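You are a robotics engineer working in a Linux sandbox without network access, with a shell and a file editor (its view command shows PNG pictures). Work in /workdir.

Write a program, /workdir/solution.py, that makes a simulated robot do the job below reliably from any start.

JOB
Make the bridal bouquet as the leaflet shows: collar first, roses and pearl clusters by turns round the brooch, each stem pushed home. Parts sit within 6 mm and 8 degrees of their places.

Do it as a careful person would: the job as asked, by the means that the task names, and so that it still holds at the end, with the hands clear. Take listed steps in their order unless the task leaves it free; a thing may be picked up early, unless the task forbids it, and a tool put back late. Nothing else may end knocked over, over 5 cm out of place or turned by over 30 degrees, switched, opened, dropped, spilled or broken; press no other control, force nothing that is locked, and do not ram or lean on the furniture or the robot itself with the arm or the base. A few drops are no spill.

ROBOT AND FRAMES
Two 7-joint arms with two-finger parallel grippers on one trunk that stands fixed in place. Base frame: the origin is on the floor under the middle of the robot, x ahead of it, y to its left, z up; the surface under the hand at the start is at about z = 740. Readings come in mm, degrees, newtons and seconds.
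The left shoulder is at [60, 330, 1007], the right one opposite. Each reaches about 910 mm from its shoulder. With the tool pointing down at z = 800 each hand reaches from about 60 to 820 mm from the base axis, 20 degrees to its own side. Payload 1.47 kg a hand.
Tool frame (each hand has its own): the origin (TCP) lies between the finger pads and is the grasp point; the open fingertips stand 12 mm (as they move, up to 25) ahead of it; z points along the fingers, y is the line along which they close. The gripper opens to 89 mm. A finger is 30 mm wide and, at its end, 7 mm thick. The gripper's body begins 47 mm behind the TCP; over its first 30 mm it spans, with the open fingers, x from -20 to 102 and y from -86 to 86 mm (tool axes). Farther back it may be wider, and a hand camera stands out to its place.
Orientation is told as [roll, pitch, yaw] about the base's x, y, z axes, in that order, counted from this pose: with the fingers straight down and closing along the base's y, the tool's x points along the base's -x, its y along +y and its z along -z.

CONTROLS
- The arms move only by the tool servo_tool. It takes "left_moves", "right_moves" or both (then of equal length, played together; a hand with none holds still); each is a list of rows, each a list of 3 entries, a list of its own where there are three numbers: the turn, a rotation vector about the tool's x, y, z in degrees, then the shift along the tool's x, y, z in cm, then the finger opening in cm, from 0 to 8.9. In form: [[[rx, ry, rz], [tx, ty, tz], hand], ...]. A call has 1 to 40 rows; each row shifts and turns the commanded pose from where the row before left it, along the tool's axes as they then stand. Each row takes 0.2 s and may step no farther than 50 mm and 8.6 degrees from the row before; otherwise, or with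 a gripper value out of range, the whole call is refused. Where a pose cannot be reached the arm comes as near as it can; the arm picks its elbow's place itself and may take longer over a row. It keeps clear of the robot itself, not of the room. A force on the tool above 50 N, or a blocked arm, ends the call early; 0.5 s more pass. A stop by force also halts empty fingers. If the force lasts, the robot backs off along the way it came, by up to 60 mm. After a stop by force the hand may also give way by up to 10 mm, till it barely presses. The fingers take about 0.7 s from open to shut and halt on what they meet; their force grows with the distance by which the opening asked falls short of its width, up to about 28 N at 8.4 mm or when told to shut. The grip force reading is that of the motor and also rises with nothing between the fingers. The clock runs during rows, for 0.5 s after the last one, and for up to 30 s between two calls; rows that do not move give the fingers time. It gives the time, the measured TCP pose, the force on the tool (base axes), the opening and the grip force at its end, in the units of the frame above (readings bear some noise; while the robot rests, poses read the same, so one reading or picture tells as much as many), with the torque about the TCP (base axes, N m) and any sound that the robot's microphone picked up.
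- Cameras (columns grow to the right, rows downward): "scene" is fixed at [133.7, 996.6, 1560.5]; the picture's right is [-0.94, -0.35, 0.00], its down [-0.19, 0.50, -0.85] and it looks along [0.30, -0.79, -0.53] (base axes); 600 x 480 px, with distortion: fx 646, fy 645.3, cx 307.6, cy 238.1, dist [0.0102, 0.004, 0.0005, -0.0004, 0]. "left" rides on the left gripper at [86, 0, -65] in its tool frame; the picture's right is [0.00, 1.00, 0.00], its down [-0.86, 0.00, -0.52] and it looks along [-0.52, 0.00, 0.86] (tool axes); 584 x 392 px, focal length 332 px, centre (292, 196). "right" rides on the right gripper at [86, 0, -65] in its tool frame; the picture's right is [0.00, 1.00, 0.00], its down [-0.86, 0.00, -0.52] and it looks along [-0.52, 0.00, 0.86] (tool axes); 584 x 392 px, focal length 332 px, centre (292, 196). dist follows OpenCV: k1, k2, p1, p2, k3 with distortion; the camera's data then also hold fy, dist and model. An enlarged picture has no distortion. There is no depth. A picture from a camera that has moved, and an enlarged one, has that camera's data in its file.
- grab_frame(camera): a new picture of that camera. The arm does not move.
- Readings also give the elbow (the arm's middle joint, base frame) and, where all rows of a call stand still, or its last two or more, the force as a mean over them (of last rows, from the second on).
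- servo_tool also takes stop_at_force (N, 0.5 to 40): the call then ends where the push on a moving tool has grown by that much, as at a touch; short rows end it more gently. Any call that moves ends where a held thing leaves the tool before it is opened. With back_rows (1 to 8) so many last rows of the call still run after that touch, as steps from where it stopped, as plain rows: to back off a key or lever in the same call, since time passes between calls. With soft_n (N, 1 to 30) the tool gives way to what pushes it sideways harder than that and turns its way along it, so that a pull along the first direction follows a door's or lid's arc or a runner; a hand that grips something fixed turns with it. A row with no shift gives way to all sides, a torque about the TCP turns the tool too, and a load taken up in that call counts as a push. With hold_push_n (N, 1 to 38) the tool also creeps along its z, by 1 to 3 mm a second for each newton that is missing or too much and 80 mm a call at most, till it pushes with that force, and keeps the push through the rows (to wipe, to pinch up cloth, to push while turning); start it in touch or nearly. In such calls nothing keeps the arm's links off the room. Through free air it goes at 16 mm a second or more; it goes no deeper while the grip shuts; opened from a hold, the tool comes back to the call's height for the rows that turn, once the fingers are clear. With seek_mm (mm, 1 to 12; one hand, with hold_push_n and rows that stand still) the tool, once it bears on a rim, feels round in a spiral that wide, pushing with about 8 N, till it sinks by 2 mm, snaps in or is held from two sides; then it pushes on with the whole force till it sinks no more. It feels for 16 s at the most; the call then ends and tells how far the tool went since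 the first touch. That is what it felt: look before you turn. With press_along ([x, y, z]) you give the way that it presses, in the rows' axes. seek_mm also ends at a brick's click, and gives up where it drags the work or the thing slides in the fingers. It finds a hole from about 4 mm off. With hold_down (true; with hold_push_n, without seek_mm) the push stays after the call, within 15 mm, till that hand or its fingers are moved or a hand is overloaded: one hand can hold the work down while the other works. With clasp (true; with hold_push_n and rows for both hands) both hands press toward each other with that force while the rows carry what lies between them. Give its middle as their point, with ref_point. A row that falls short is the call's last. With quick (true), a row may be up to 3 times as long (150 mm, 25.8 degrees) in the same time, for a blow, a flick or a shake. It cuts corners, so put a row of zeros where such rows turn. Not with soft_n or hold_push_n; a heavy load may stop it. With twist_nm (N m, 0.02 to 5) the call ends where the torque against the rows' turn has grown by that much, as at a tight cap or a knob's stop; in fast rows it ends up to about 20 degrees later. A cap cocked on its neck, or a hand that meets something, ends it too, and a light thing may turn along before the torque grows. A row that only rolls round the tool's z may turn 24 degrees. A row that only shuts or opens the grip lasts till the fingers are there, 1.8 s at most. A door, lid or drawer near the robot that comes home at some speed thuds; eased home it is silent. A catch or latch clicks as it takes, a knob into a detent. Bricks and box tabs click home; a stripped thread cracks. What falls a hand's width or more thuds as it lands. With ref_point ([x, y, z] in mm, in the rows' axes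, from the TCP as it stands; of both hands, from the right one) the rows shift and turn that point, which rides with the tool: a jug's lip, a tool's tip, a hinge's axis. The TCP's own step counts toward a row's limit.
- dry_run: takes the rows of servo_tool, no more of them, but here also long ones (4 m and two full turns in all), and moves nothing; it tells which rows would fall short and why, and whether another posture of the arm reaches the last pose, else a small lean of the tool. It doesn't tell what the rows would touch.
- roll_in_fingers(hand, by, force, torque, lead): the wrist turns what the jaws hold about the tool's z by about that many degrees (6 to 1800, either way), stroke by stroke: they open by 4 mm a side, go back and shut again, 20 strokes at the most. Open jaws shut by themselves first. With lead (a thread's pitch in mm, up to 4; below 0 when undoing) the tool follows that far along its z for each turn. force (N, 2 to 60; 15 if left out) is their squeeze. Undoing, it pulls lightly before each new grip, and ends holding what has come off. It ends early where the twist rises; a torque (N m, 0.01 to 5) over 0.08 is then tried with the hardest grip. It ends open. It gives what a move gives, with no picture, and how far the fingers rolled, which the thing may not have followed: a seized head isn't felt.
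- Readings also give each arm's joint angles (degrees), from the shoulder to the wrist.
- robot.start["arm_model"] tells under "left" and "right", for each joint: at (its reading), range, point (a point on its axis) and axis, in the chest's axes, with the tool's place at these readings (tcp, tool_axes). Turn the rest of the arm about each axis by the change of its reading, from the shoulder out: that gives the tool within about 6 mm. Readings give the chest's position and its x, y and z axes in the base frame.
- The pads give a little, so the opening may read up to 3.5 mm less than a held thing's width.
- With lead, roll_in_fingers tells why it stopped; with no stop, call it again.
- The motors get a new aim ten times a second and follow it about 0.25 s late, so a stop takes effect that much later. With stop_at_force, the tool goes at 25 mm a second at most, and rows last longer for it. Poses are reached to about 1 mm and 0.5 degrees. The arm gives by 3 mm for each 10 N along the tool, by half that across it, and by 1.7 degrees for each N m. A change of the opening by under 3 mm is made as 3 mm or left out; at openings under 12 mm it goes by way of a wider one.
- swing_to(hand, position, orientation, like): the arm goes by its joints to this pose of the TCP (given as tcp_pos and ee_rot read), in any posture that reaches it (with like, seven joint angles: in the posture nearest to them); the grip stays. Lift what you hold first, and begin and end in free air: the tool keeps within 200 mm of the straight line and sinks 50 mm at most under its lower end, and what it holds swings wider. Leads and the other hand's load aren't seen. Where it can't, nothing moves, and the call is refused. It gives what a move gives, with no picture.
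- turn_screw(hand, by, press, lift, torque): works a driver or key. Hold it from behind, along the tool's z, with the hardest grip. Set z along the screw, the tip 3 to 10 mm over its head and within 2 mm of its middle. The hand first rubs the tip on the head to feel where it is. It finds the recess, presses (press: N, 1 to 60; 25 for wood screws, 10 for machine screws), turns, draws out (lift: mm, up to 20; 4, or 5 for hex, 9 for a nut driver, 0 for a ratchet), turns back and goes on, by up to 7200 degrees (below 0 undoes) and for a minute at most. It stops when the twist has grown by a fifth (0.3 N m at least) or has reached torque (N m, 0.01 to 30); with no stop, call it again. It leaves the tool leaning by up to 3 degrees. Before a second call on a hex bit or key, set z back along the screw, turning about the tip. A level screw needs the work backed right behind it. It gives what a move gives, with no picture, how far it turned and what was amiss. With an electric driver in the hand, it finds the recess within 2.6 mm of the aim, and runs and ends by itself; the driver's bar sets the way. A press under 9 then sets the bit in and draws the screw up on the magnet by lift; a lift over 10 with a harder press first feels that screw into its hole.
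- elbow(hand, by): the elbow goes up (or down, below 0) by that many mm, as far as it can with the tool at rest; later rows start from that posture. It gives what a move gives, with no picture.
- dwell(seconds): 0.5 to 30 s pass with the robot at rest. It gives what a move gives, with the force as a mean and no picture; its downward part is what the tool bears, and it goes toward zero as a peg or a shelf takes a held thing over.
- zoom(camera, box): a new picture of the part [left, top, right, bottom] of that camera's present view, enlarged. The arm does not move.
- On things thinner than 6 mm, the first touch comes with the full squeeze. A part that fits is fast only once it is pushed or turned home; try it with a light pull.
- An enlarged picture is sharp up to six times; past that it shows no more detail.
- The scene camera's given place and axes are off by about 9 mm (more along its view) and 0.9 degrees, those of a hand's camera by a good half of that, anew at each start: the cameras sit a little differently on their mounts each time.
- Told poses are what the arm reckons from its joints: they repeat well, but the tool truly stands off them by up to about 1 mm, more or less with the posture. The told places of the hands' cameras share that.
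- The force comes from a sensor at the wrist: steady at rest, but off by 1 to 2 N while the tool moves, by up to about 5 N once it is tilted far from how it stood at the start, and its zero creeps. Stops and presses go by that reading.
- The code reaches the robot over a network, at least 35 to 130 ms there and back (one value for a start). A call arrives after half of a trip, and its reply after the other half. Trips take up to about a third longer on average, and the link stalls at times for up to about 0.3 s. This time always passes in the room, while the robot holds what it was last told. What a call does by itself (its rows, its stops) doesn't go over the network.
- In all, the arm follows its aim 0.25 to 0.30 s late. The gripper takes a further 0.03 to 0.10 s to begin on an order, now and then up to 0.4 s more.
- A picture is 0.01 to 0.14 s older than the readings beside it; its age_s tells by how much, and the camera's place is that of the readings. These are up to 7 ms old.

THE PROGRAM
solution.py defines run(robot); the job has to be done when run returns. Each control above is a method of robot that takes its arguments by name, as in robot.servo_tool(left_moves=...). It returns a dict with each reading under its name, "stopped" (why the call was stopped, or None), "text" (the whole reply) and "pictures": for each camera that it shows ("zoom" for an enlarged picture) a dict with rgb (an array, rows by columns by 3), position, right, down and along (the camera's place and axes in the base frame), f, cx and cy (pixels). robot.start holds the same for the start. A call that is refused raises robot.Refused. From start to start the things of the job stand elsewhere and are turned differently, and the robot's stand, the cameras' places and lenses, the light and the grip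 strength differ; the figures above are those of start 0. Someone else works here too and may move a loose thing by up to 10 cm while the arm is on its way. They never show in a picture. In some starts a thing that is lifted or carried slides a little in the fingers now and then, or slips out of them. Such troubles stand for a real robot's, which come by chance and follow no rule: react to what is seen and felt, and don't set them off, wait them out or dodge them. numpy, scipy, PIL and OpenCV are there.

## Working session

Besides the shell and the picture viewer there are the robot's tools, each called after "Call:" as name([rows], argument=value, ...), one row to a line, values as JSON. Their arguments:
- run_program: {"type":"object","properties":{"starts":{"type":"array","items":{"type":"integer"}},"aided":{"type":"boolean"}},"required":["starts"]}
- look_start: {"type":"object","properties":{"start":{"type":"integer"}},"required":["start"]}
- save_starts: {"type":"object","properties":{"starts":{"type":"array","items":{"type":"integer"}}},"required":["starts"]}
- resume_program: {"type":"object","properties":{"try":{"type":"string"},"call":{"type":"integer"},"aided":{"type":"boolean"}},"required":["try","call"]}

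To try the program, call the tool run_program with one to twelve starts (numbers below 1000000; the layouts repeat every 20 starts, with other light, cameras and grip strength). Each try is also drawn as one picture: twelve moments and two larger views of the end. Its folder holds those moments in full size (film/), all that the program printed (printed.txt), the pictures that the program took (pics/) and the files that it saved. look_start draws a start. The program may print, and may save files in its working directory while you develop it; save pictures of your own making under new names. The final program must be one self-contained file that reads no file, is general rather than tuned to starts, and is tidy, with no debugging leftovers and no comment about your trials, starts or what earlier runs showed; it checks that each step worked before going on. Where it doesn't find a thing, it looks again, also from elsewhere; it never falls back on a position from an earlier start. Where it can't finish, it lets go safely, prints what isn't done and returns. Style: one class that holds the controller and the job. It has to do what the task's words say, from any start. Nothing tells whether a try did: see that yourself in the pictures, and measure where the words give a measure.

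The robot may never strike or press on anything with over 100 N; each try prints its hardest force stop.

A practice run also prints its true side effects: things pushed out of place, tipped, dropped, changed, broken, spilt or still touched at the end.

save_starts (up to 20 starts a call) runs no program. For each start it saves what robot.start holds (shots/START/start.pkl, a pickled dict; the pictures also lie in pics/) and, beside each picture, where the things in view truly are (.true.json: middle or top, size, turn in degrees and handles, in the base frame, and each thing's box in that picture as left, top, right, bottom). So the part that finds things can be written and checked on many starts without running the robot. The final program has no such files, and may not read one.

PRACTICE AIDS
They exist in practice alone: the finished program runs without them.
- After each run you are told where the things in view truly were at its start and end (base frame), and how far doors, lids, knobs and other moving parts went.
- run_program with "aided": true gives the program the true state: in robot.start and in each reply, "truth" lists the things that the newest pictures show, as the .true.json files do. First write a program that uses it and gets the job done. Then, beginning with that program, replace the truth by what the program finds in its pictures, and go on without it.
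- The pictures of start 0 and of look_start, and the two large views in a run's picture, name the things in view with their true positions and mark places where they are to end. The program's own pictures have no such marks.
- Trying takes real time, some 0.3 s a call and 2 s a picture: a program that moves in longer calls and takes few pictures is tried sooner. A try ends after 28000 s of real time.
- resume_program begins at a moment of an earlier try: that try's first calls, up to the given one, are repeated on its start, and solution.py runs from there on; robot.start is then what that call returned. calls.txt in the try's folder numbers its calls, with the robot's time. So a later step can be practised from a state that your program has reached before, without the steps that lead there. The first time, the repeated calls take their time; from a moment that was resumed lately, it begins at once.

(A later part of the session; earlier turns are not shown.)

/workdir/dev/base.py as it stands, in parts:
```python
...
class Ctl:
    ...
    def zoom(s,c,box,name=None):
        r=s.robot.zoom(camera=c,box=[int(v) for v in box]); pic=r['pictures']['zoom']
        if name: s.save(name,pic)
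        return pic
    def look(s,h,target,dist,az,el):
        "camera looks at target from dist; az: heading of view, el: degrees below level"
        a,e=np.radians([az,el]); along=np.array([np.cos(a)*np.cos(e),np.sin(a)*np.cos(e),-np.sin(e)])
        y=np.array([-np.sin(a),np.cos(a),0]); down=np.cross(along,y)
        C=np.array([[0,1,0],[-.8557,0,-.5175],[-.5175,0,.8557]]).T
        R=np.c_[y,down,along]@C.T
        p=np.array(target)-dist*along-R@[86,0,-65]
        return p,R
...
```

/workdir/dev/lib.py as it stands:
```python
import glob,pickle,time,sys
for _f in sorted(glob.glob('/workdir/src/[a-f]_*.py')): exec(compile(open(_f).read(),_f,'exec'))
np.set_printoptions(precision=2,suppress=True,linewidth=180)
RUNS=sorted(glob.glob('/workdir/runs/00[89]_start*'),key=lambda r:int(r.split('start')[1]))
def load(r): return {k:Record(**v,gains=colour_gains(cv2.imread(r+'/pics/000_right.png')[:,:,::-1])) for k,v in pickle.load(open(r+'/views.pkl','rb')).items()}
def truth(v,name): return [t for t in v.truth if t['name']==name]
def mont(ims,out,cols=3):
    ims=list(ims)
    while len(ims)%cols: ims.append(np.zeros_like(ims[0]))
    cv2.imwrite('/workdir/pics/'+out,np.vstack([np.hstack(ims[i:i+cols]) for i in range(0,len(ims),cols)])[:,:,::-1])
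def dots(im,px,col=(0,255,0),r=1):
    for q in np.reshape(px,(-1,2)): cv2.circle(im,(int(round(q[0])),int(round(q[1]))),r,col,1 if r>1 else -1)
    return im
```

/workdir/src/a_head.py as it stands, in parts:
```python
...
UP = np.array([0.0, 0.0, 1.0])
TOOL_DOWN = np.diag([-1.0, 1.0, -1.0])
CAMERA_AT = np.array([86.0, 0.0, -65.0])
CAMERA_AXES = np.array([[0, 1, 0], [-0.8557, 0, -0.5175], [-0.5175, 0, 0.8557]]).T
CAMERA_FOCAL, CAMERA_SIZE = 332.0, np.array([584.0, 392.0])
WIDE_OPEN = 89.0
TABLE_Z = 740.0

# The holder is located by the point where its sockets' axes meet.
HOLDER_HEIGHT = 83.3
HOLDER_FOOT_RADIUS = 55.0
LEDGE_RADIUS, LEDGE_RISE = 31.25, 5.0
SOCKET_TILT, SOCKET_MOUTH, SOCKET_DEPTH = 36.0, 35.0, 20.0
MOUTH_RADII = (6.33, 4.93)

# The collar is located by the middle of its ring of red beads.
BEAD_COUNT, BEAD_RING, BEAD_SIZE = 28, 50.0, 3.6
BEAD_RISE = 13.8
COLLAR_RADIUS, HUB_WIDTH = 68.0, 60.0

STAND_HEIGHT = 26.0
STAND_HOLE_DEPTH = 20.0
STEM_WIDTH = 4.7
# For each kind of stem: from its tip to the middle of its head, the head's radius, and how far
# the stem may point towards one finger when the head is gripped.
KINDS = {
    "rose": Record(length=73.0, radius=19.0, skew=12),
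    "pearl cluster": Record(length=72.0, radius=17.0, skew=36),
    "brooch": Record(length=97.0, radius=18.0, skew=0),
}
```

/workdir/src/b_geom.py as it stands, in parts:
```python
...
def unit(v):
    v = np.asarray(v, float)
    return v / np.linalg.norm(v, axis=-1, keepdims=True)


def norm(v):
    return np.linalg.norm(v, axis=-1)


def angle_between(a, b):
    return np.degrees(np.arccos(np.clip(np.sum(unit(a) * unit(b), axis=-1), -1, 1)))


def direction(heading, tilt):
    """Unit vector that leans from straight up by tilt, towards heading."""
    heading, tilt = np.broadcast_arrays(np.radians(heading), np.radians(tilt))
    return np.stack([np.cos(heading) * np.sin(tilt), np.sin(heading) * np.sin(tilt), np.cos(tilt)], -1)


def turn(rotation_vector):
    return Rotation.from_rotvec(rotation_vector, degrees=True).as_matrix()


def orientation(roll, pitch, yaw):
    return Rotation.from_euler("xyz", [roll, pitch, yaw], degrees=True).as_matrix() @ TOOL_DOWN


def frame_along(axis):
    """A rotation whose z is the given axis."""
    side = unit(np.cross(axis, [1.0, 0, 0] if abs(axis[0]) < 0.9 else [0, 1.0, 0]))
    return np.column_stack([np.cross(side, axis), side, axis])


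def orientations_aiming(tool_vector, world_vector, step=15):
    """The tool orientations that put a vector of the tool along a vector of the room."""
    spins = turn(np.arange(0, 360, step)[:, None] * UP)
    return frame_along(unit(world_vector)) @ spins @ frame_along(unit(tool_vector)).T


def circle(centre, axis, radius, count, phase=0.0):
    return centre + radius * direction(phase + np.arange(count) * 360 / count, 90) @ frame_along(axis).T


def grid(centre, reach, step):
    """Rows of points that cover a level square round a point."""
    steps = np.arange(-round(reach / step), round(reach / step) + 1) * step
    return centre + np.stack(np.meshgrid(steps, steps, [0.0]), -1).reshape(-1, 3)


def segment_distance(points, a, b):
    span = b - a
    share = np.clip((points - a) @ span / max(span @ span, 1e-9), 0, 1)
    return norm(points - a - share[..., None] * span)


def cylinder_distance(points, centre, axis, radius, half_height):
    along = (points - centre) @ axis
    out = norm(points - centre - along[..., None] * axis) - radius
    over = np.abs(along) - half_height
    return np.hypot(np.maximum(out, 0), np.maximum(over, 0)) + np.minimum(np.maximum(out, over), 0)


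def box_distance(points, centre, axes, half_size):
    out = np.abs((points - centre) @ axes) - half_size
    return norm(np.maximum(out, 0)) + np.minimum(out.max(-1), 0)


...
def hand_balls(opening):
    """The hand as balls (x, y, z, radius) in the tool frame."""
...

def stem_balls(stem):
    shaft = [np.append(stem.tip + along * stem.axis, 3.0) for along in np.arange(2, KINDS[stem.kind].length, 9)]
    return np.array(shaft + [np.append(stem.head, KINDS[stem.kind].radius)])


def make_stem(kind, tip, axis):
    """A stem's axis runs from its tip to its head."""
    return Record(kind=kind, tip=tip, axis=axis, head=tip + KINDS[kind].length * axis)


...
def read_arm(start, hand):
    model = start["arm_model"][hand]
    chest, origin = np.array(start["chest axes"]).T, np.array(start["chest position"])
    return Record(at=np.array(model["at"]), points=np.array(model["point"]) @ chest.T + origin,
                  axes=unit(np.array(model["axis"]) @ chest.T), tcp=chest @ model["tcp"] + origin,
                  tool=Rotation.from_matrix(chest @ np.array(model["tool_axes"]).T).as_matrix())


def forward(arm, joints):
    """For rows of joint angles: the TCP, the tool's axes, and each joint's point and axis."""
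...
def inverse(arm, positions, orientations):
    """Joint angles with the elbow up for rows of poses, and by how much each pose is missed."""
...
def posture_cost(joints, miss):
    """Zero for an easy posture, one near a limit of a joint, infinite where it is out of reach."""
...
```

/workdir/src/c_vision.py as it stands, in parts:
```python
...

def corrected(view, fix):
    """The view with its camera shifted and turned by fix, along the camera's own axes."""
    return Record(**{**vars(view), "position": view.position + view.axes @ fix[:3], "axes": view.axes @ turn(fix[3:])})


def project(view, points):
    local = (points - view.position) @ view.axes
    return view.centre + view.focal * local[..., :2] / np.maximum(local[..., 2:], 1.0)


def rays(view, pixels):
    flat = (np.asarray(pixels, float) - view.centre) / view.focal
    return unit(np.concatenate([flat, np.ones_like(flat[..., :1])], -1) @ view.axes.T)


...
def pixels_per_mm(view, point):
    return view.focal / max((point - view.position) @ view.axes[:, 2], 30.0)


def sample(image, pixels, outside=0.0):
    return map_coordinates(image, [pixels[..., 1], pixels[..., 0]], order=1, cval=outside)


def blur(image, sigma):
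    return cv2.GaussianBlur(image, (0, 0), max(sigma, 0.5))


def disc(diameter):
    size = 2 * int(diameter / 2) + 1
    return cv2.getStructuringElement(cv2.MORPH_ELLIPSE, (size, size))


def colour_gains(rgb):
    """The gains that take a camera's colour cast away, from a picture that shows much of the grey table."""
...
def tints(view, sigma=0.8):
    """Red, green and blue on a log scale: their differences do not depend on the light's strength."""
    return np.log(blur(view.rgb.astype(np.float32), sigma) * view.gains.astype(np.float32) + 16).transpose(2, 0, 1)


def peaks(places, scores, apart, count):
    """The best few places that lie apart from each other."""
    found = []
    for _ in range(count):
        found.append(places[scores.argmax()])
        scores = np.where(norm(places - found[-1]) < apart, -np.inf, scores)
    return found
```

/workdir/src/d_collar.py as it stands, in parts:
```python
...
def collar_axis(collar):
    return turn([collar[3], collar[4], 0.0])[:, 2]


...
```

View /workdir/pics/a.png

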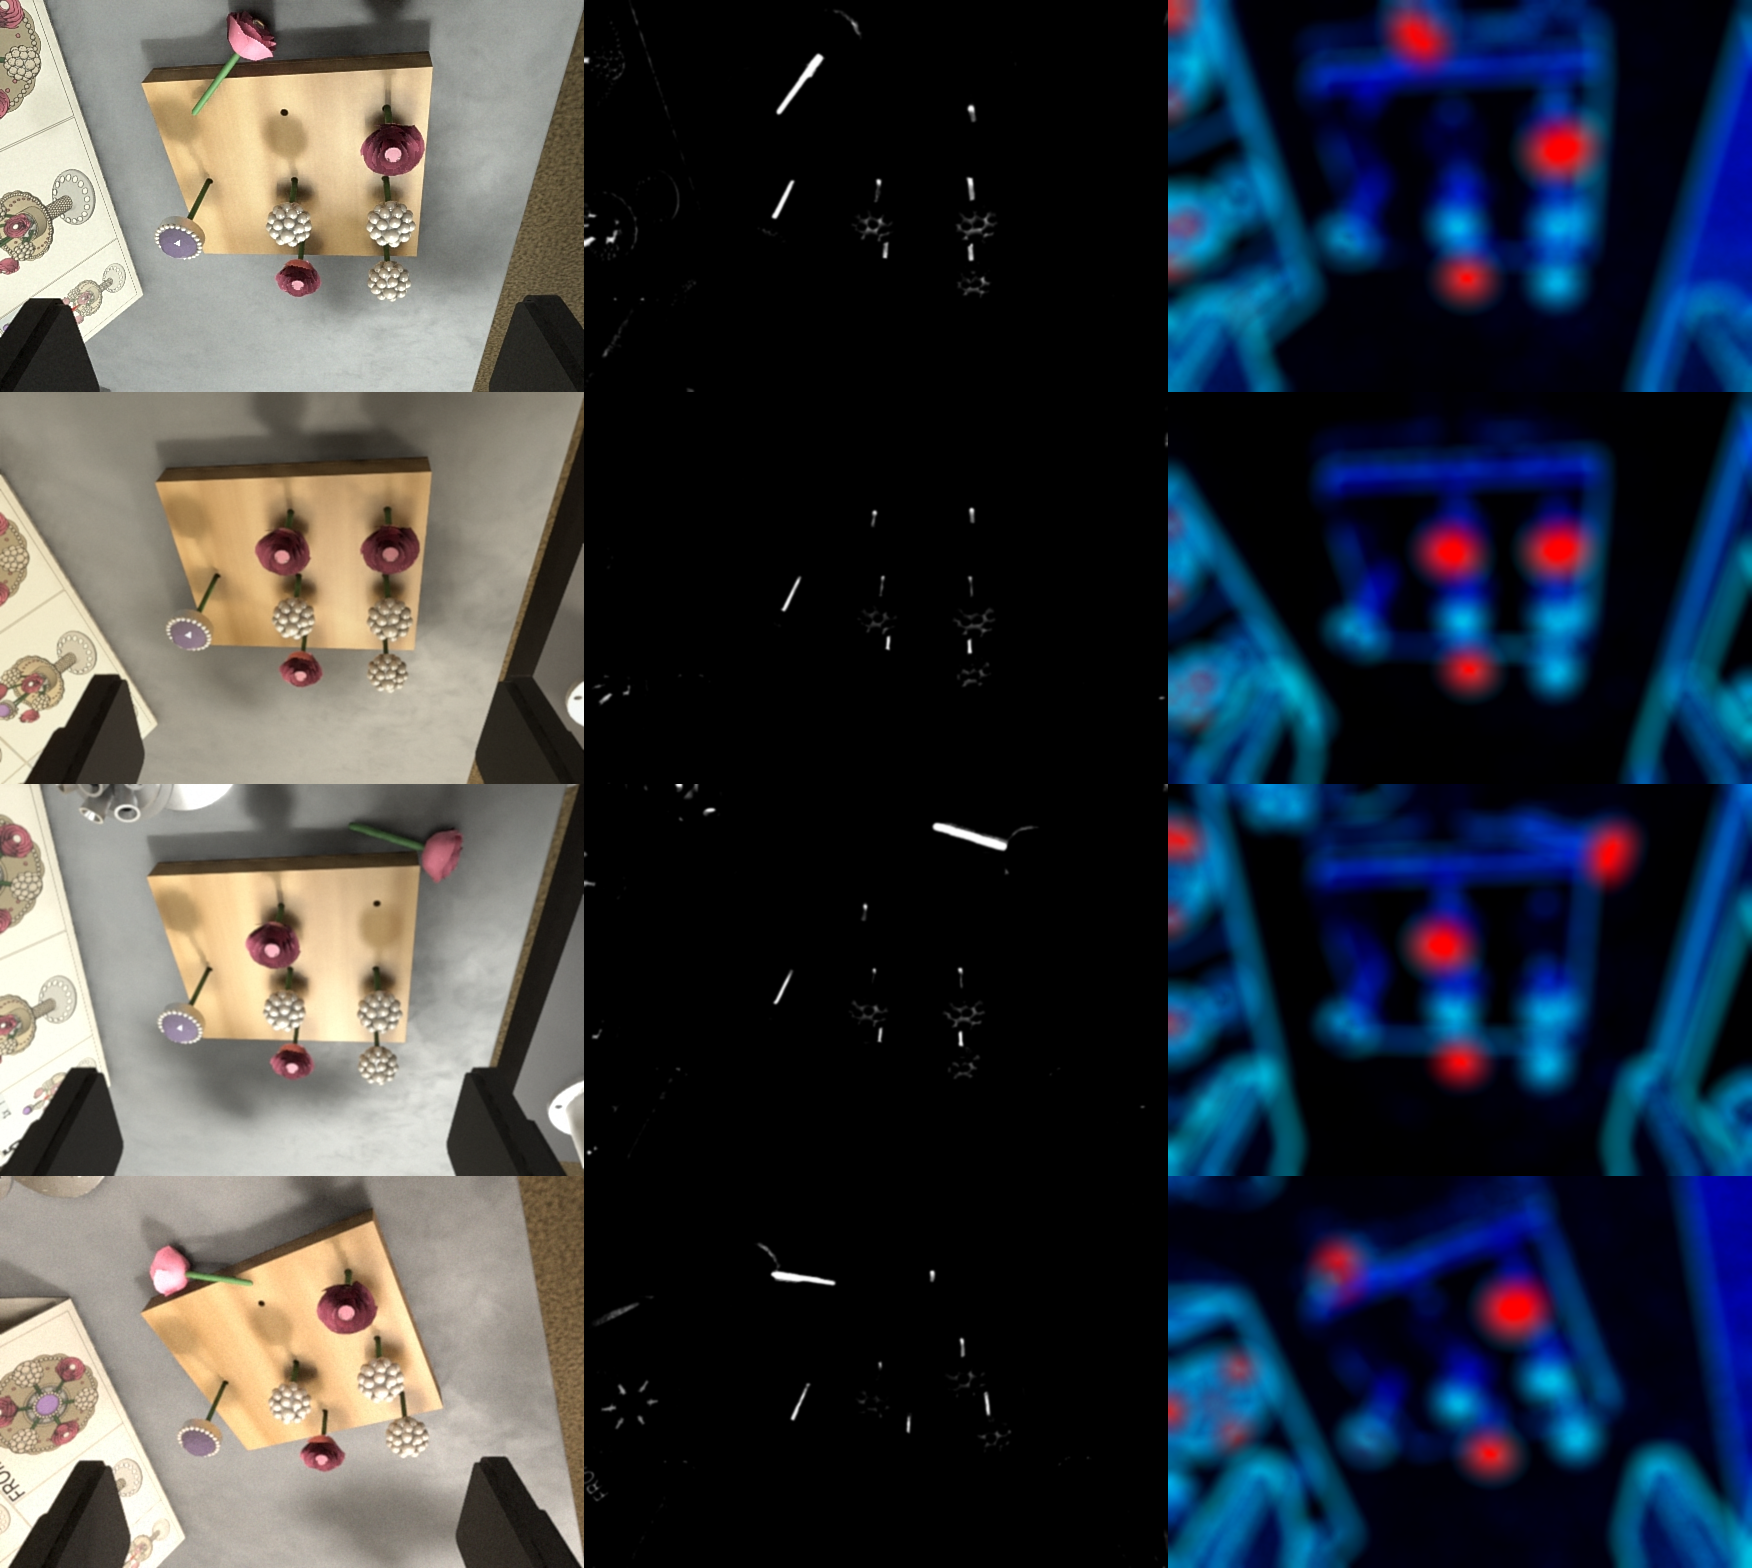

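```bash
cd /workdir; cat > src/f_stems.py <<'E'


# ---------------------------------------------------------------- the stems and their stand

def find_stand(views, near, reach):
    """The wooden stand as a box, or None; near is level with its top."""
    places = grid(near, reach, 2.0)
    wooden, possible = 0, 0
    for view in views:
        red, green, blue = tints(view, 1.5)
        wood = (red - blue > 0.22) & (green - blue > 0.6 * (red - green)) & (red > np.median(red) - 0.1)
        glare = view.rgb[..., 0] > 240
        wooden = wooden + sample(wood.astype(np.float32), project(view, places))
        possible = possible + sample((wood | glare).astype(np.float32), project(view, places))
    mask = ((wooden > 0.5) & (possible > len(views) / 2)).astype(np.uint8).reshape(int(np.sqrt(len(places))), -1)
    mask = cv2.morphologyEx(mask, cv2.MORPH_OPEN, disc(3))
    labels = (cv2.connectedComponents(cv2.dilate(mask, disc(7)))[1] * mask).ravel()
    areas = np.bincount(labels, mask.ravel()) * 2.0 ** 2
    if areas.max() < 110 ** 2:
        return None
    middle, size, angle = cv2.minAreaRect(places[labels == areas.argmax(), :2].astype(np.float32))
    return Record(centre=np.array([*middle, TABLE_Z + STAND_HEIGHT / 2]), axes=turn(angle * UP),
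                  half_size=np.array([size[0] + 2, size[1] + 2, STAND_HEIGHT]) / 2)


def with_signs(view, near):
    """The view with maps, from 0 to 1, of where it shows a green shaft and where each kind of head."""
    scale = pixels_per_mm(view, near)
    red, green, blue = tints(view, 0.6 * scale)
    thin = disc(2.5 * STEM_WIDTH * scale)
    darker = cv2.morphologyEx(red, cv2.MORPH_BLACKHAT, thin)
    greener = cv2.morphologyEx(green - red, cv2.MORPH_TOPHAT, thin)
    greenness = np.minimum(green - red, green - blue)
    line = np.maximum(ramp(darker, 0.3, 0.9), ramp(greener, 0.04, 0.16) * ramp(darker, 0.0, 0.2))
    shaft = np.maximum(line * ramp(greenness, -0.15, -0.04), ramp(greenness, 0.06, 0.2))
    rosy = ramp(red - green - np.maximum(green - blue, 0), 0.05, 0.2)
    relief = np.abs(blur(green, 0.6 * scale) - blur(green, 2 * scale))
    pale = ramp(blue - red, -0.42, -0.27) * (1 - rosy) * ramp(green - np.median(green), -0.9, -0.5)
    heads = {"rose": rosy, "pearl cluster": ramp(relief, 0.01, 0.05) * pale, "brooch": ramp(relief, 0.005, 0.025) * (1 - rosy)}
    patch = disc(30 * scale).astype(np.float32)
    return Record(**vars(view), scale=scale, greenness=greenness, shaft=blur(shaft, 0.7 * scale),
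                  heads={kind: cv2.filter2D(sign, -1, patch / patch.sum()) for kind, sign in heads.items()})


def stem_scores(views, kind, tips, axes, sunk=0.0):
    """How well rows of stems, each sunk in a hole by so much, fit the pictures: from 0 to 1."""
    size = KINDS[kind]
    along = np.append(np.arange(sunk + 3, size.length - size.radius, 3.0), [sunk - 5, sunk - 8])
    points, middles = tips[:, None] + along[:, None] * axes[:, None], tips + size.length * axes
    shaft, seen, beyond, head = 0.0, 0.5, 0.0, 0.0
    for view in views:
        pixels, middle = project(view, points), project(view, middles)
        visible = ramp(norm(pixels[:, :-2] - middle[:, None]) / view.scale - size.radius, 0, 5)
        values = sample(view.shaft, pixels)
        shaft, seen = shaft + (values[:, :-2] * visible).sum(1), seen + visible.sum(1)
        beyond = beyond + values[:, -2:].mean(1) / len(views)
        head = head + sample(view.heads[kind], middle) / len(views)
    return head * (0.1 + 0.9 * shaft / seen) * (1 - 0.5 * beyond)


def stem_score(views, stem):
    return stem_scores(views, stem.kind, stem.tip[None], stem.axis[None], stem.sunk)[0]


def standing_guesses(views, stand):
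    tips = grid(stand.centre + (STAND_HEIGHT / 2 - STAND_HOLE_DEPTH) * UP, norm(stand.half_size), 1.5)
    tips = tips[box_distance(tips, stand.centre, stand.axes, stand.half_size - [8, 8, 0]) < 0]
    return [make_stem(kind, tip, UP, STAND_HOLE_DEPTH) for kind in KINDS
            for tip in peaks(tips, stem_scores(views, kind, tips, UP[None], STAND_HOLE_DEPTH), 25, 6)]


def green_lines(view):
    """The two end pixels of each long, plainly green patch."""
    _, labels, stats, _ = cv2.connectedComponentsWithStats((view.greenness > 0.12).astype(np.uint8))
    for label in np.nonzero(stats[:, 4] > 40 * view.scale ** 2)[0][1:]:
        pixels = np.argwhere(labels == label)[:, ::-1]
        middle = pixels.mean(0)
        way = np.linalg.svd(pixels - middle, full_matrices=False)[2][0]
        along = (pixels - middle) @ way
        if 20 * view.scale < np.ptp(along) < 130 * view.scale:
            yield middle + np.outer([along.min(), along.max()], way)


def lying_guesses(views):
    """For each green line and each kind of stem: the best way for it to lie, at whatever height."""
    heights, rises = (values.ravel() for values in np.meshgrid(TABLE_Z + np.arange(1.0, 150, 3), np.arange(-45.0, 45, 3)))
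    for view in views:
        for ends in green_lines(view):
            for first, second in (rays(view, ends), rays(view, ends[::-1])):
                tips = view.position + np.outer((heights - view.position[2]) / first[2], first)
                axes = unit(view.position + np.outer((heights + rises - view.position[2]) / second[2], second) - tips)
                for kind, size in KINDS.items():
                    above = tips[:, 2] + size.length * axes[:, 2] > TABLE_Z + size.radius - 7
                    best = np.argmax(stem_scores(views, kind, tips, axes) * above)
                    yield make_stem(kind, tips[best], axes[best])


def refined(views, stem):
    """The stem, moved a little so that it fits the pictures best."""
    side = frame_along(stem.axis)[:, :2]

    def moved(change):
        return make_stem(stem.kind, stem.tip + change[:3], unit(stem.axis + side @ change[3:] / 50))

    return moved(minimize(lambda change: -stem_score(views, moved(change)), np.zeros(5), method="Nelder-Mead",
                          options={"initial_simplex": 1.5 * np.eye(6, 5, -1), "xatol": 0.2}).x)


def find_stems(views, near, stand, known):
    """The stems that some pictures of one place show, besides those that are known to be there."""
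    views = [with_signs(view, near) for view in views]
    guesses = list(lying_guesses(views)) + (standing_guesses(views, stand) if stand else [])
    found, latest = [], known
    while True:
        for stem in latest:
            guesses = [guess for guess in guesses if norm(guess.head - stem.head) > 26]
            for view in views:
                ends = project(view, np.array([stem.tip + stem.sunk * stem.axis, stem.head])).round().astype(int)
                cv2.line(view.shaft, *map(tuple, ends.tolist()), 0.0, int(2 * STEM_WIDTH * view.scale))
        scores = [stem_score(views, guess) for guess in guesses]
        if max(scores, default=0) < LEAST_STEM_SCORE:
            return found
        best = guesses[np.argmax(scores)]
        latest = [best if best.sunk else refined(views, best)]
        latest[0].score=max(scores)
        found += latest
E
python3 - <<'E'
p='/workdir/src/b_geom.py'; s=open(p).read()
s=s.replace('''def make_stem(kind, tip, axis):
    """A stem's axis runs from its tip to its head."""
    return Record(kind=kind, tip=tip, axis=axis, head=tip + KINDS[kind].length * axis)''','''def make_stem(kind, tip, axis, sunk=0.0):
    """A stem's axis runs from its tip to its head; sunk is how deep it stands in a hole."""
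    return Record(kind=kind, tip=tip, axis=axis, head=tip + KINDS[kind].length * axis, sunk=sunk)''')
s=s.replace('''def angle_between(''','''def ramp(values, low, high):
    return np.clip((values - low) / (high - low), 0, 1)


def angle_between(''',1)
open(p,'w').write(s)
p='/workdir/src/a_head.py'; s=open(p).read()
s=s.replace("STEM_WIDTH = 4.7\n","STEM_WIDTH = 4.7\nLEAST_STEM_SCORE = 0.2\n")
open(p,'w').write(s)
E
cat > dev/t5.py <<'E'
exec(open('/workdir/dev/lib.py').read())
LEAST_STEM_SCORE=0.1
fixes=pickle.load(open('/workdir/dev/fixes.pkl','rb'))
for r in RUNS:
    V={k:corrected(v,fixes[r]) for k,v in load(r).items()}; t=time.time()
    S=truth(V['st0'],'stem stand')[0]
    a=find_stand([V['st2']],np.array([480,80,766.]),280)
    vs=[V[f'st{k}'] for k in range(3)]
    st=find_stand(vs,a.centre+13*UP,180)
    print(r[-7:],(st.centre-S['centre'])[:2],st.half_size[:2]*2,end=' ')
    T={ (t['name'],tuple(t['centre'])):t for v in vs for t in v.truth if t['name'] in ('satin rose','pearl cluster','diamond brooch')}.values()
    txt=[]
    for s in find_stems(vs,st.centre+30*UP,st,[]):
        off={'rose':41.5,'pearl cluster':44.5,'brooch':51.5}[s.kind]
        c=s.tip+off*s.axis; tt=min(T,key=lambda t:norm(c-t['centre']))
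        txt.append(f"{s.kind[0]}{'' if s.sunk else 'L'}{s.score:.2f}/{norm(c-tt['centre']):.0f}{'' if s.kind in tt['name'] else '!'}"+(f"[{np.degrees(np.arccos(s.axis[2])):.0f},{tt['tilt']}]" if not s.sunk else ''))
    print(round(time.time()-t,1),' '.join(txt[:10]))
E
python3 dev/t5.py
```

```text
_start0 [-0.5   0.07] [192. 212.] 0.5 rL0.92/3[101,104] r0.87/2 p0.75/1 p0.72/1 p0.64/2 r0.61/2 b0.43/1
_start1 [ 1. -1.] [192. 212.] 0.3 r0.90/3 r0.89/1 p0.70/2 p0.68/2 p0.54/2 r0.52/2 b0.38/2
_start2 [4.74 8.06] [225.96 208.08] 0.4 r0.84/2 r0.79/2 p0.65/1 p0.62/2 r0.57/2 p0.53/2 b0.38/3
_start3 [ 0.11 -0.32] [193.32 214.93] 0.3 r0.83/1 r0.76/1 p0.57/1 r0.52/2 p0.48/1 p0.45/2 p0.30/7!
_start5 [-2.3  -0.19] [192.97 214.9 ] 0.3 r0.93/2 r0.92/1 p0.74/2 p0.74/2 r0.73/1 p0.71/1 b0.41/4
_start7 [0. 0.] [190. 212.] 0.5 r0.93/1 rL0.79/2[105,106] p0.70/1 p0.70/1 r0.63/2 p0.56/1 b0.43/1
_start8 [0. 0.] [194. 212.] 0.3 r0.90/0 r0.89/1 p0.69/1 p0.66/1 p0.64/1 r0.60/1 p0.37/7!
start11 [2. 3.] [214. 194.] 0.4 r0.91/2 r0.87/2 p0.69/2 p0.66/2 r0.57/3 p0.54/2 b0.43/1
start12 [1. 3.] [212. 194.] 0.5 rL0.96/3[72,77] r0.88/2 p0.69/3 p0.62/2 r0.52/3 p0.51/2 b0.35/3
start13 [1. 0.] [192. 214.] 0.3 r0.90/1 r0.88/1 p0.73/1 p0.72/1 p0.59/1 r0.57/2 b0.39/1
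start14 [1. 2.] [194. 216.] 0.5 r0.86/1 rL0.68/2[102,101] p0.64/1 p0.62/1 p0.61/1 r0.49/1 b0.34/2
start15 [-1. -1.] [192. 212.] 0.5 rL0.98/1[77,77] r0.88/2 p0.74/1 r0.70/2 p0.68/0 p0.64/2 b0.43/2
start16 [ 0.05 -0.36] [213.26 192.5 ] 0.5 r0.92/1 p0.68/2 r0.66/1 p0.65/2 p0.64/2 rL0.47/3[77,77] b0.43/1
start18 [1.88 0.54] [214.54 193.62] 0.5 r0.92/1 r0.89/1 r0.73/1 p0.71/2 p0.71/1 p0.53/1 b0.40/1
```

```bash
cd /workdir; python3 - <<'E'
p='/workdir/src/f_stems.py'; s=open(p).read()
s=s.replace('''    heads = {"rose": rosy, "pearl cluster": ramp(relief, 0.01, 0.05) * pale, "brooch": ramp(relief, 0.005, 0.025) * (1 - rosy)}
''','''    gem = np.maximum(ramp(blue - green, 0.05, 0.12), view.rgb[..., 2] > 235)
    heads = {"rose": rosy, "pearl cluster": ramp(relief, 0.01, 0.05) * pale * (1 - ramp(blue - green, 0.05, 0.12)),
             "brooch": np.maximum(ramp(relief, 0.005, 0.02), gem) * (1 - rosy)}
''').replace('''rosy = ramp(red - green - np.maximum(green - blue, 0), 0.05, 0.2)''','''rosy = ramp(red - green - np.abs(green - blue), 0.04, 0.18)''')
s=s.replace("cv2.filter2D(sign, -1,","cv2.filter2D(sign.astype(np.float32), -1,")
open(p,'w').write(s)
E
python3 dev/t5.py | cut -c1-8,36-
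```

```text
_start0 .8 r0.87/2 rL0.83/2[105,104] b0.82/1 p0.75/1 p0.72/1 p0.64/2 r0.61/2
_start1 0.90/3 r0.89/1 b0.71/2 p0.70/2 p0.68/2 p0.54/2 r0.51/2
_start2  0.6 r0.81/2 b0.78/3 r0.75/2 p0.64/1 p0.62/2 r0.56/2 p0.53/2
_start3 3] 0.4 r0.82/1 r0.74/1 b0.65/1 p0.57/1 r0.51/2 p0.48/1 p0.45/2
_start5  ] 0.5 r0.93/2 r0.92/1 b0.83/2 p0.74/2 p0.74/2 r0.72/1 p0.71/1
_start7 93/1 b0.80/1 p0.70/1 p0.70/1 rL0.62/3[115,106] r0.62/2 p0.56/1
_start8 90/0 r0.89/1 b0.74/2 p0.69/1 p0.66/1 p0.64/1 r0.59/1
start11 91/2 r0.87/2 b0.80/1 p0.69/2 p0.66/2 r0.57/3 p0.54/2
start12 .96/3[74,77] r0.87/2 p0.69/3 b0.68/3 p0.62/2 r0.51/3 p0.51/2
start13 90/1 r0.88/1 b0.75/1 p0.73/1 p0.72/1 p0.59/1 r0.57/2
start14 85/1 b0.69/2 p0.64/1 p0.62/1 p0.61/1 rL0.55/2[103,101] r0.49/1
start15 L0.98/1[76,77] r0.88/2 b0.82/2 p0.74/1 r0.70/2 p0.68/0 p0.64/2
start16  ] 0.6 r0.92/1 b0.75/1 p0.68/2 r0.66/1 p0.65/2 p0.64/2 rL0.47/4[77,77]
start18  0.5 r0.91/1 r0.89/1 r0.73/1 p0.71/2 p0.71/1 b0.69/1 p0.53/1
```

```bash
cd /workdir; python3 - <<'E'
p='/workdir/src/f_stems.py'; s=open(p).read()
s=s.replace("rosy = ramp(red - green - np.abs(green - blue), 0.04, 0.18)","rosy = ramp(np.minimum(red - green - np.maximum(green - blue, 0), 2 * (red - blue)), 0.04, 0.16)")
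s=s.replace("shaft, seen, beyond, head = 0.0, 0.5, 0.0, 0.0","shaft, seen, beyond, head = 0.3, 0.5, 0.0, 0.0")
s=s.replace("        latest[0].score=max(scores)\n","        latest[0].score=max(scores) #D\n")
s+='''

def sight_shaft(view, stem):
    """Where a close picture shows the shaft that is expected at stem: rays to its tip and to a point higher up."""
    size = KINDS[stem.kind]
    side = unit(np.cross(stem.axis, view.position - stem.tip))
    along, across = np.arange(-25, size.length - size.radius, 0.5), np.arange(-30, 30.1, 0.25)
    red, green, blue = tints(view, 0.25 * pixels_per_mm(view, stem.tip))
    strip = sample(ramp(np.minimum(green - red, green - blue), 0.05, 0.17),
                   project(view, stem.tip + along[:, None, None] * stem.axis + across[:, None] * side))
    ridge = 2 * cv2.blur(strip, (17, 1)) - 2 * cv2.blur(strip, (35, 1))
    ends = grid(np.zeros(3), 25, 1.0)[:, :2]
    lines = np.linspace(ends[:, 0], ends[:, 1], len(along), axis=1)
    columns = np.round((lines - across[0]) / 0.25).astype(int)
    line = lines[np.maximum(ridge[np.arange(len(along)), columns], 0).sum(1).argmax()]
    for _ in range(3):
        weights = strip * (np.abs(across - line[:, None]) < 3.8)
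        widths, middles = weights.sum(1) * 0.25, weights @ across / np.maximum(weights.sum(1), 1e-6)
        full = np.abs(widths - np.median(np.append(widths[widths > 3], STEM_WIDTH))) < 0.6
        if full.sum() < 24:
            return None
        line = np.polyval(np.polyfit(along[full], middles[full], 1), along)
    middle = int(np.median(np.nonzero(full)[0]))
    gaps = np.nonzero(widths[:middle] < 1.0)[0]
    if len(gaps) == 0:
        return None
    rows = [gaps[-1], np.nonzero(full)[0][-1]]
    points = stem.tip + along[rows, None] * stem.axis + line[rows, None] * side
    return Record(position=view.position, rays=unit(points - view.position))


def sighting_misses(sighting, stem, shift=0.0):
    """By how much a stem misses a sighting: sideways at the tip, sideways higher up, and lengthways."""
    normal = unit(np.cross(*sighting.rays))
    tip = stem.tip - sighting.position - shift
    return np.array([tip @ normal, (tip + 50 * stem.axis) @ normal, 0.5 * tip @ np.cross(normal, sighting.rays[0])])


def fit_held_stem(expected, own, others, shift, shift_doubt):
    """The held stem from sightings in the tool frame, by the hand's own camera and by the other one.

    The other camera may stand off its told place by a shift, which is fitted too. Each of its
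    sightings comes with the tool's axes at that time.
    """
    side = frame_along(expected.axis)[:, :2]

    def moved(change):
        return make_stem(expected.kind, expected.tip + change[:3], unit(expected.axis + side @ change[3:5] / 50))

    def misses(change):
        stem = moved(change)
        parts = [sighting_misses(sighting, stem) / 0.3 for sighting in own]
        parts += [sighting_misses(sighting, stem, change[5:] @ axes) / 0.4 for sighting, axes in others]
        return np.concatenate(parts + [(stem.head - expected.head) / 6, change[3:5] / 20, (change[5:] - shift) / shift_doubt])

    fit = least_squares(misses, np.append(np.zeros(5), shift))
    spread = np.linalg.inv(fit.jac.T @ fit.jac)
    return Record(stem=moved(fit.x), shift=fit.x[5:], misfit=np.abs(fit.fun).max(),
                  doubt=np.sqrt(np.trace(side.T @ spread[:3, :3] @ side)))
'''
open(p,'w').write(s)

p='/workdir/src/a_head.py'; s=open(p).read()
a=s.index('CAMERA_AT ='); b=s.index('WIDE_OPEN')
s=s[:a]+s[b:]
s=s.replace("TABLE_Z = 740.0\n","TABLE_Z = 740.0\nWORK_MIDDLE = np.array([480.0, -150.0, TABLE_Z])\nINSPECTION_PLACE = np.array([470.0, -20.0, 960.0])\n")
s=s.replace("BEAD_RISE = 13.8\n","BEAD_RISE = 13.8\nSEATED_COLLAR = (LEDGE_RISE + BEAD_RISE) * UP\n")
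s=s.replace("MOUTH_RADII = (6.33, 4.93)\n","MOUTH_RADII = (6.33, 4.93)\nMIDDLE_SOCKET = 6\nLEAST_SOCKETS_SCORE = 0.25\n")
s+='''ORDER = ["rose"] * 3 + ["pearl cluster"] * 3 + ["brooch"]
'''
open(p,'w').write(s)

p='/workdir/src/c_vision.py'; s=open(p).read()
s=s.replace('''def project(view, points):''','''def in_tool_frame(view, position, axes):
    return Record(**{**vars(view), "position": (view.position - position) @ axes, "axes": axes.T @ view.axes})


def project(view, points):''')
open(p,'w').write(s)
E
cat > src/g_ctl.py <<'E'


# ---------------------------------------------------------------- the robot at work

class Setback(Exception):
    """A step did not work; it can be tried again after a new look."""


class Florist:
    """Drives the robot and does the job."""

    def __init__(self, robot):
        self.robot = robot
        self.reading = robot.start
        self.arms = {hand: read_arm(robot.start, hand) for hand in ("left", "right")}
        self.cameras = {hand: self.read_camera(hand) for hand in ("left", "right")}
        self.calibrated = False
        self.left_shift = None
        self.aim = self.pose()
        self.opening = WIDE_OPEN
        self.holder = None
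        self.collar = None
        self.collar_on = False
        self.stand = None
        self.loose = []
        self.placed = {}
        self.held = None
        self.picked_at = None

    # ------------------------------------------------------------ moving

    def pose(self, hand="right"):
        return np.array(self.reading[hand + "_tcp_pos"], float), orientation(*self.reading[hand + "_ee_rot"])

    def width(self):
        return self.reading["right_gripper_width"]

    def rows_through(self, poses, step, swing):
        position, axes = self.aim
        rows = []
        for target, target_axes in poses:
            shift = target - position
            rotation = Rotation.from_matrix(axes.T @ target_axes).as_rotvec(degrees=True)
            count = int(max(1, np.ceil(norm(shift) / step), np.ceil(norm(rotation) / swing)))
            for _ in range(count):
                rows.append([(rotation / count).tolist(), (axes.T @ shift / count / 10).tolist(), self.opening / 10])
                axes = axes @ turn(rotation / count)
            position = target
        return rows

    def move(self, poses, step=40.0, rest=0, **guard):
        """Goes through the poses in straight lines. Returns False if a guard ended the move."""
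        rows = self.rows_through(poses + poses[-1:] * rest, step, 8.0)
        for first in range(0, len(rows), 40):
            self.reading = self.robot.servo_tool(right_moves=rows[first:first + 40], **guard)
            stopped = self.reading["stopped"]
            if stopped or "out of reach" in self.reading["text"]:
                self.aim = self.pose()
                if guard and stopped and "force" in stopped:
                    return False
                raise Setback(stopped or "a pose was out of reach")
        self.aim = poses[-1]
        return True

    def shift(self, offset, step=20.0, **guard):
        return self.move([(self.aim[0] + offset, self.aim[1])], step, **guard)

    def settle_at(self, position, axes):
        """Goes to a nearby pose and takes out what the readings show to be left over."""
        for _ in range(3):
            reached, reached_axes = self.pose()
            if norm(position - reached) < 0.4 and np.abs(axes - reached_axes).max() < 0.005:
                break
            self.move([(self.aim[0] + position - reached, axes @ reached_axes.T @ self.aim[1])], 10.0, rest=1)

    def press(self, way, force):
        """Pushes what is held along a way of the room, giving way to the sides."""
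        self.move([self.aim], rest=4, hold_push_n=force, soft_n=3.0, press_along=(way @ self.aim[1]).tolist())
        self.aim = self.pose()

    def set_fingers(self, opening):
        self.opening = float(min(opening, WIDE_OPEN))
        self.move([self.aim])

    def raise_elbow(self):
        """The arm lets its elbow drift aside on long moves, while the plans are made with it up."""
        if abs(np.prod(np.sin(np.radians(self.reading["right_joint angles"][1:3])))) > 0.18:
            self.reading = self.robot.elbow(hand="right", by=200.0)

    def park_left_hand(self):
        """Sets the left hand aside, with its camera looking level across the table."""
        self.reading = self.robot.swing_to(hand="left", position=[440.0, 460.0, 1060.0], orientation=[0.0, -55.0, -90.0],
                                           like=[-42.0, 6.0, 0.0, 100.0, 42.0, 116.0, 50.0])

    # ------------------------------------------------------------ keeping clear

    def room_distance(self, points, ignore=None):
        """How far each point is from the nearest thing that the robot knows of."""
        height = points[..., 2] - TABLE_Z
        distances, back = [height], []
        for stem in self.loose + list(self.placed.values()):
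            back.append(stem.head[0] + 20)
            if stem is not ignore:
                distances.append(norm(points - stem.head) - KINDS[stem.kind].radius - 1)
                distances.append(segment_distance(points, stem.tip, stem.head) - 3)
        if self.stand:
            distances.append(box_distance(points, self.stand.centre, self.stand.axes, self.stand.half_size))
            back.append(self.stand.centre[0] + np.abs(self.stand.axes[0]) @ self.stand.half_size)
        if self.collar is not None and self.collar is not ignore:
            distances.append(cylinder_distance(points, self.collar[:3] - 2 * UP, collar_axis(self.collar), COLLAR_RADIUS, 11))
        if self.holder:
            for radius, low, high in ((HOLDER_FOOT_RADIUS, -HOLDER_HEIGHT, -72), (18, -72, 0), (32, -4, 12), (24, 12, SOCKET_MOUTH)):
                distances.append(cylinder_distance(points, self.holder.centre + (low + high) / 2 * UP, UP, radius, (high - low) / 2))
            # The leaflet leans back somewhere behind the work; all of that space is left alone.
            slope = 0.9 * (max(back + [self.holder.centre[0] + HOLDER_FOOT_RADIUS]) + 15 + 0.5 * height - points[..., 0])
            distances.append(np.max([slope, height - 270, self.holder.centre[1] - 150 - points[..., 1]], 0))
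        return np.min(distances, 0)

    def robot_distance(self, points):
        """How far each point is from the left arm and from the right arm's own base."""
        tcp, _, joints, _ = forward(self.arms["left"], np.array([self.reading["left_joint angles"]]))
        chain = [joints[0, 0] - 270 * UP, *joints[0, [0, 2, 3, 4, 6]], tcp[0]]
        shoulder = self.arms["right"].points[0]
        links = list(zip(chain, chain[1:])) + [(shoulder - 270 * UP, shoulder)]
        return np.min([segment_distance(points, a, b) for a, b in links], 0) - 95

    def clearance(self, positions, orientations, opening=None, ignore=None):
        """For rows of poses: the least gap between the hand and anything else.

        Without an opening it is the hand as it is now, with what it holds.
        """
        balls = hand_balls(opening or max(self.width(), self.opening))
        if self.held and not opening:
            balls = np.vstack([balls, load_balls(self.held)])
        points = positions[:, None] + balls[:, :3] @ orientations.transpose(0, 2, 1)
        large = balls[:, 3] > 20
        return np.minimum((self.room_distance(points, ignore) - balls[:, 3]).min(1),
                          (self.robot_distance(points[:, large]) - balls[large, 3]).min(1))

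    def working_cost(self, positions, orientations, openings, ignore, clear_by):
        """For rows of poses at which the fingers work: how strained they are, and how tight, also on the way in."""
        cost = posture_cost(*inverse(self.arms["right"], positions, orientations))
        rows = np.isfinite(cost)
        positions, orientations = positions[rows], orientations[rows]
        gaps = [self.clearance(positions, orientations, opening, ignore) for opening in openings]
        gaps += [self.clearance(positions + share * clear_by[rows], orientations, max(openings), ignore) for share in (0.4, 1)]
        gap = np.min(gaps, 0)
        cost[rows] += np.where(gap > 0.5, 2.5 * np.exp(-gap / 4), np.inf)
        return cost

    def route_to(self, position, axes):
        """A way to the pose over the top of things, turning as the joints would; None if there is none."""
        start, start_axes = self.aim
        ends, ends_axes = np.array([start, position]), np.array([start_axes, axes])
        joints, _ = inverse(self.arms["right"], ends, ends_axes)
        joints[0, 6] += 360 * np.round((self.reading["right_joint angles"][6] - joints[0, 6]) / 360)
        count = int(max(np.abs(joints[1] - joints[0]).max() / 6.5, norm(position - start) / 35)) + 1
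        shares = np.arange(count + 1)[:, None] / count
        turning = forward(self.arms["right"], joints[0] + shares * (joints[1] - joints[0]))[1]
        turning[0], turning[-1] = start_axes, axes
        wanted = min(20.0, self.clearance(ends, ends_axes).min() - 3)
        for level in ends[:, 2].min() + np.array([0, 30, 60, 100, 150, 200, 260]):
            raised = np.column_stack([ends[:, :2], np.maximum(ends[:, 2], level)])
            across = raised[0] + shares * (raised[1] - raised[0])
            uprights = np.linspace(ends, raised, 6).reshape(-1, 3)
            if (self.clearance(across, turning).min() > max(wanted, 15.0)
                    and self.clearance(uprights, np.tile(ends_axes, (6, 1, 1))).min() > wanted):
                way = list(zip(across, turning))
                way = way[:1] + way if level > start[2] else way[1:]
                return way + [way[-1], (position, axes)] if level > position[2] else way
        return None

    def in_reach(self, poses):
        thinned = poses[::-int(np.ceil(len(poses) / 38))][::-1]
        return "fall short" not in self.robot.dry_run(right_moves=self.rows_through(thinned, 1e4, 1e4))["text"]

    def visit(self, positions, orientations, cost=0.0, onward=None):
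        """Goes to the best of the poses offered and tells which it was.

        onward holds, for each of them, a position that has to be in reach from there as well.
        """
        self.raise_elbow()
        joints, miss = inverse(self.arms["right"], positions, orientations)
        now = np.array(self.reading["right_joint angles"])
        gap = self.clearance(positions, orientations)
        cost = (cost + posture_cost(joints, miss) + np.abs(joints - now)[:, 4:].sum(1) / 400
                + np.where(gap > 1, np.maximum(25 - gap, 0) / 50, np.inf))
        for index in np.argsort(cost)[:20]:
            way = np.isfinite(cost[index]) and self.route_to(positions[index], orientations[index])
            if way and self.in_reach(way + ([] if onward is None else [(onward[index], orientations[index])])):
                self.move(way, rest=1)
                return index
        raise Setback("no way leads to the pose that is needed")

    # ------------------------------------------------------------ looking

    def read_camera(self, hand):
        """A hand's camera in its tool frame, with the correction of its mount that is found later."""
        shot = self.reading["pictures"][hand]
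        return Record(**vars(in_tool_frame(read_view(shot), *self.pose(hand))), gains=colour_gains(shot["rgb"]), fix=np.zeros(6))

    def picture(self, hand="right", target=None, field=None):
        """A picture from a hand's camera, enlarged to be field mm high at the target if that is given."""
        camera, (position, axes) = self.cameras[hand], self.pose(hand)
        if field is None:
            shot = self.robot.grab_frame(camera=hand)["pictures"][hand]
        else:
            whole, target = corrected(camera, camera.fix), (target - position) @ axes
            size = np.array(camera.rgb.shape[1::-1])
            half = size / 2 * np.clip(field * pixels_per_mm(whole, target) / size[1], 1 / 6, 0.98)
            middle = np.clip(project(whole, target), half, size - half)
            box = np.round([*(middle - half), *(middle + half)]).astype(int).tolist()
            shot = self.robot.zoom(camera=hand, box=box)["pictures"]["zoom"]
        view = Record(**{**vars(read_view(shot)), "position": position + axes @ camera.position, "gains": camera.gains})
        return corrected(view, camera.fix)

    def look_at(self, target, heading, tilt, distance, field=None, sight=None):
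        """A picture of the target, looking towards about that heading and so far from straight down.

        With no heading any will do. sight is the way, in the tool frame, along which the target is to lie.
        """
        camera = self.cameras["right"]
        positions, orientations, cost = [], [], []
        for aside, steeper, farther in ((0, 0, 0), (-20, 0, 0), (20, 0, 0), (0, 10, 0), (0, 0, 60), (-45, 10, 30),
                                        (45, 10, 30), (0, 25, 80), (0, -25, 30)):
            line = -direction((heading or 0) + aside + 180, tilt - steeper)
            options = orientations_aiming(camera.axes[:, 2] if sight is None else sight, line)
            options = options[options[:, 2, 2] < -0.5]
            positions.append(target - (distance + farther) * line - options @ camera.position)
            orientations.append(options)
            rolled = 0 if heading is None else 1 + unit(options[:, :, 0] * [1, 1, 0]) @ direction(heading + aside, 90)
            cost.append(abs(aside) / 40 + abs(steeper) / 15 + farther / 100 + rolled + np.zeros(len(options)))
        self.visit(np.vstack(positions), np.vstack(orientations), np.concatenate(cost))
        return self.picture("right", target, field)
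E
python3 - <<'E'
p='/workdir/src/c_vision.py'; s=open(p).read()
s=s.replace('''def corrected(view, fix):''','''def read_view(shot):
    return Record(rgb=shot["rgb"], position=np.array(shot["position"], float), focal=shot["f"],
                  axes=np.column_stack([shot["right"], shot["down"], shot["along"]]),
                  centre=np.array([shot["cx"], shot["cy"]]) - 0.5)


def corrected(view, fix):''')
open(p,'w').write(s)
p='/workdir/src/b_geom.py'; s=open(p).read()
a=s.index('def stem_balls'); b=s.index('def make_stem')
s=s[:a]+'''def load_balls(held):
    """What the hand holds, as balls in the tool frame."""
    if held.kind == "collar":
        rims = [circle(held.centre - drop * held.axis, held.axis, radius, 16) for radius, drop in ((60, 0), (24, 6))]
        return np.column_stack([np.vstack(rims), np.full(32, 8.0)])
    shaft = [np.append(held.tip + along * held.axis, 3.0) for along in np.arange(3, KINDS[held.kind].length, 9)]
    return np.array(shaft + [np.append(held.head, KINDS[held.kind].radius)])


'''+s[b:]
open(p,'w').write(s)
E
python3 - <<'E'
exec(open('/workdir/dev/lib.py').read())
for r in RUNS[:5]:
    V=load(r); A=[];b=[]
    for v in V.values():
        P,R=v.tool; A.append(np.hstack([R,np.eye(3)])); b.append(v.position-P)
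    x,*_=np.linalg.lstsq(np.vstack(A),np.concatenate(b),rcond=None); print(x,np.std(np.vstack(A)@x-np.concatenate(b)))
    print([ (np.round(Rotation.from_matrix(v.tool[1].T@v.axes).as_euler('xyz',degrees=True),1).tolist(),v.centre.tolist()) for v in list(V.values())[:3]])
E
```

```text
[ 86.36  -0.07 -64.66  -0.62   0.09   0.5 ] 0.15466131596900684
[([-31.2, -0.0, 89.9], [291.5, 195.5]), ([-31.2, -0.0, 89.9], [290.7, 193.2]), ([-31.2, 0.0, 89.9], [292.3, 197.8])]
[ 86.28   0.09 -64.66  -0.1   -0.48   0.42] 0.16263210256202132
[([-31.1, 0.0, 89.9], [291.5, 195.5]), ([-31.2, 0.0, 90.0], [291.5, 194.7]), ([-31.1, -0.0, 89.9], [292.3, 197.8])]
[ 86.44   0.02 -64.89   0.35  -0.55   0.14] 0.14184194292940844
[([-31.1, 0.1, 90.0], [291.5, 195.5]), ([-31.0, 0.1, 90.0], [291.5, 196.3]), ([-31.1, 0.0, 90.0], [290.7, 196.3])]
[ 86.32   0.   -64.66   0.32  -0.37   0.33] 0.14531480663578883
[([-31.1, 0.0, 90.0], [291.5, 195.5]), ([-31.2, 0.0, 90.0], [290.7, 194.7]), ([-31.1, -0.0, 90.0], [293.0, 196.3])]
[ 86.3    0.04 -64.61  -0.41  -0.26   0.46] 0.1335681792661765
[([-31.1, 0.0, 90.0], [291.5, 195.5]), ([-31.1, 0.0, 90.0], [290.7, 197.0]), ([-31.1, -0.0, 90.0], [292.3, 195.5])]
```

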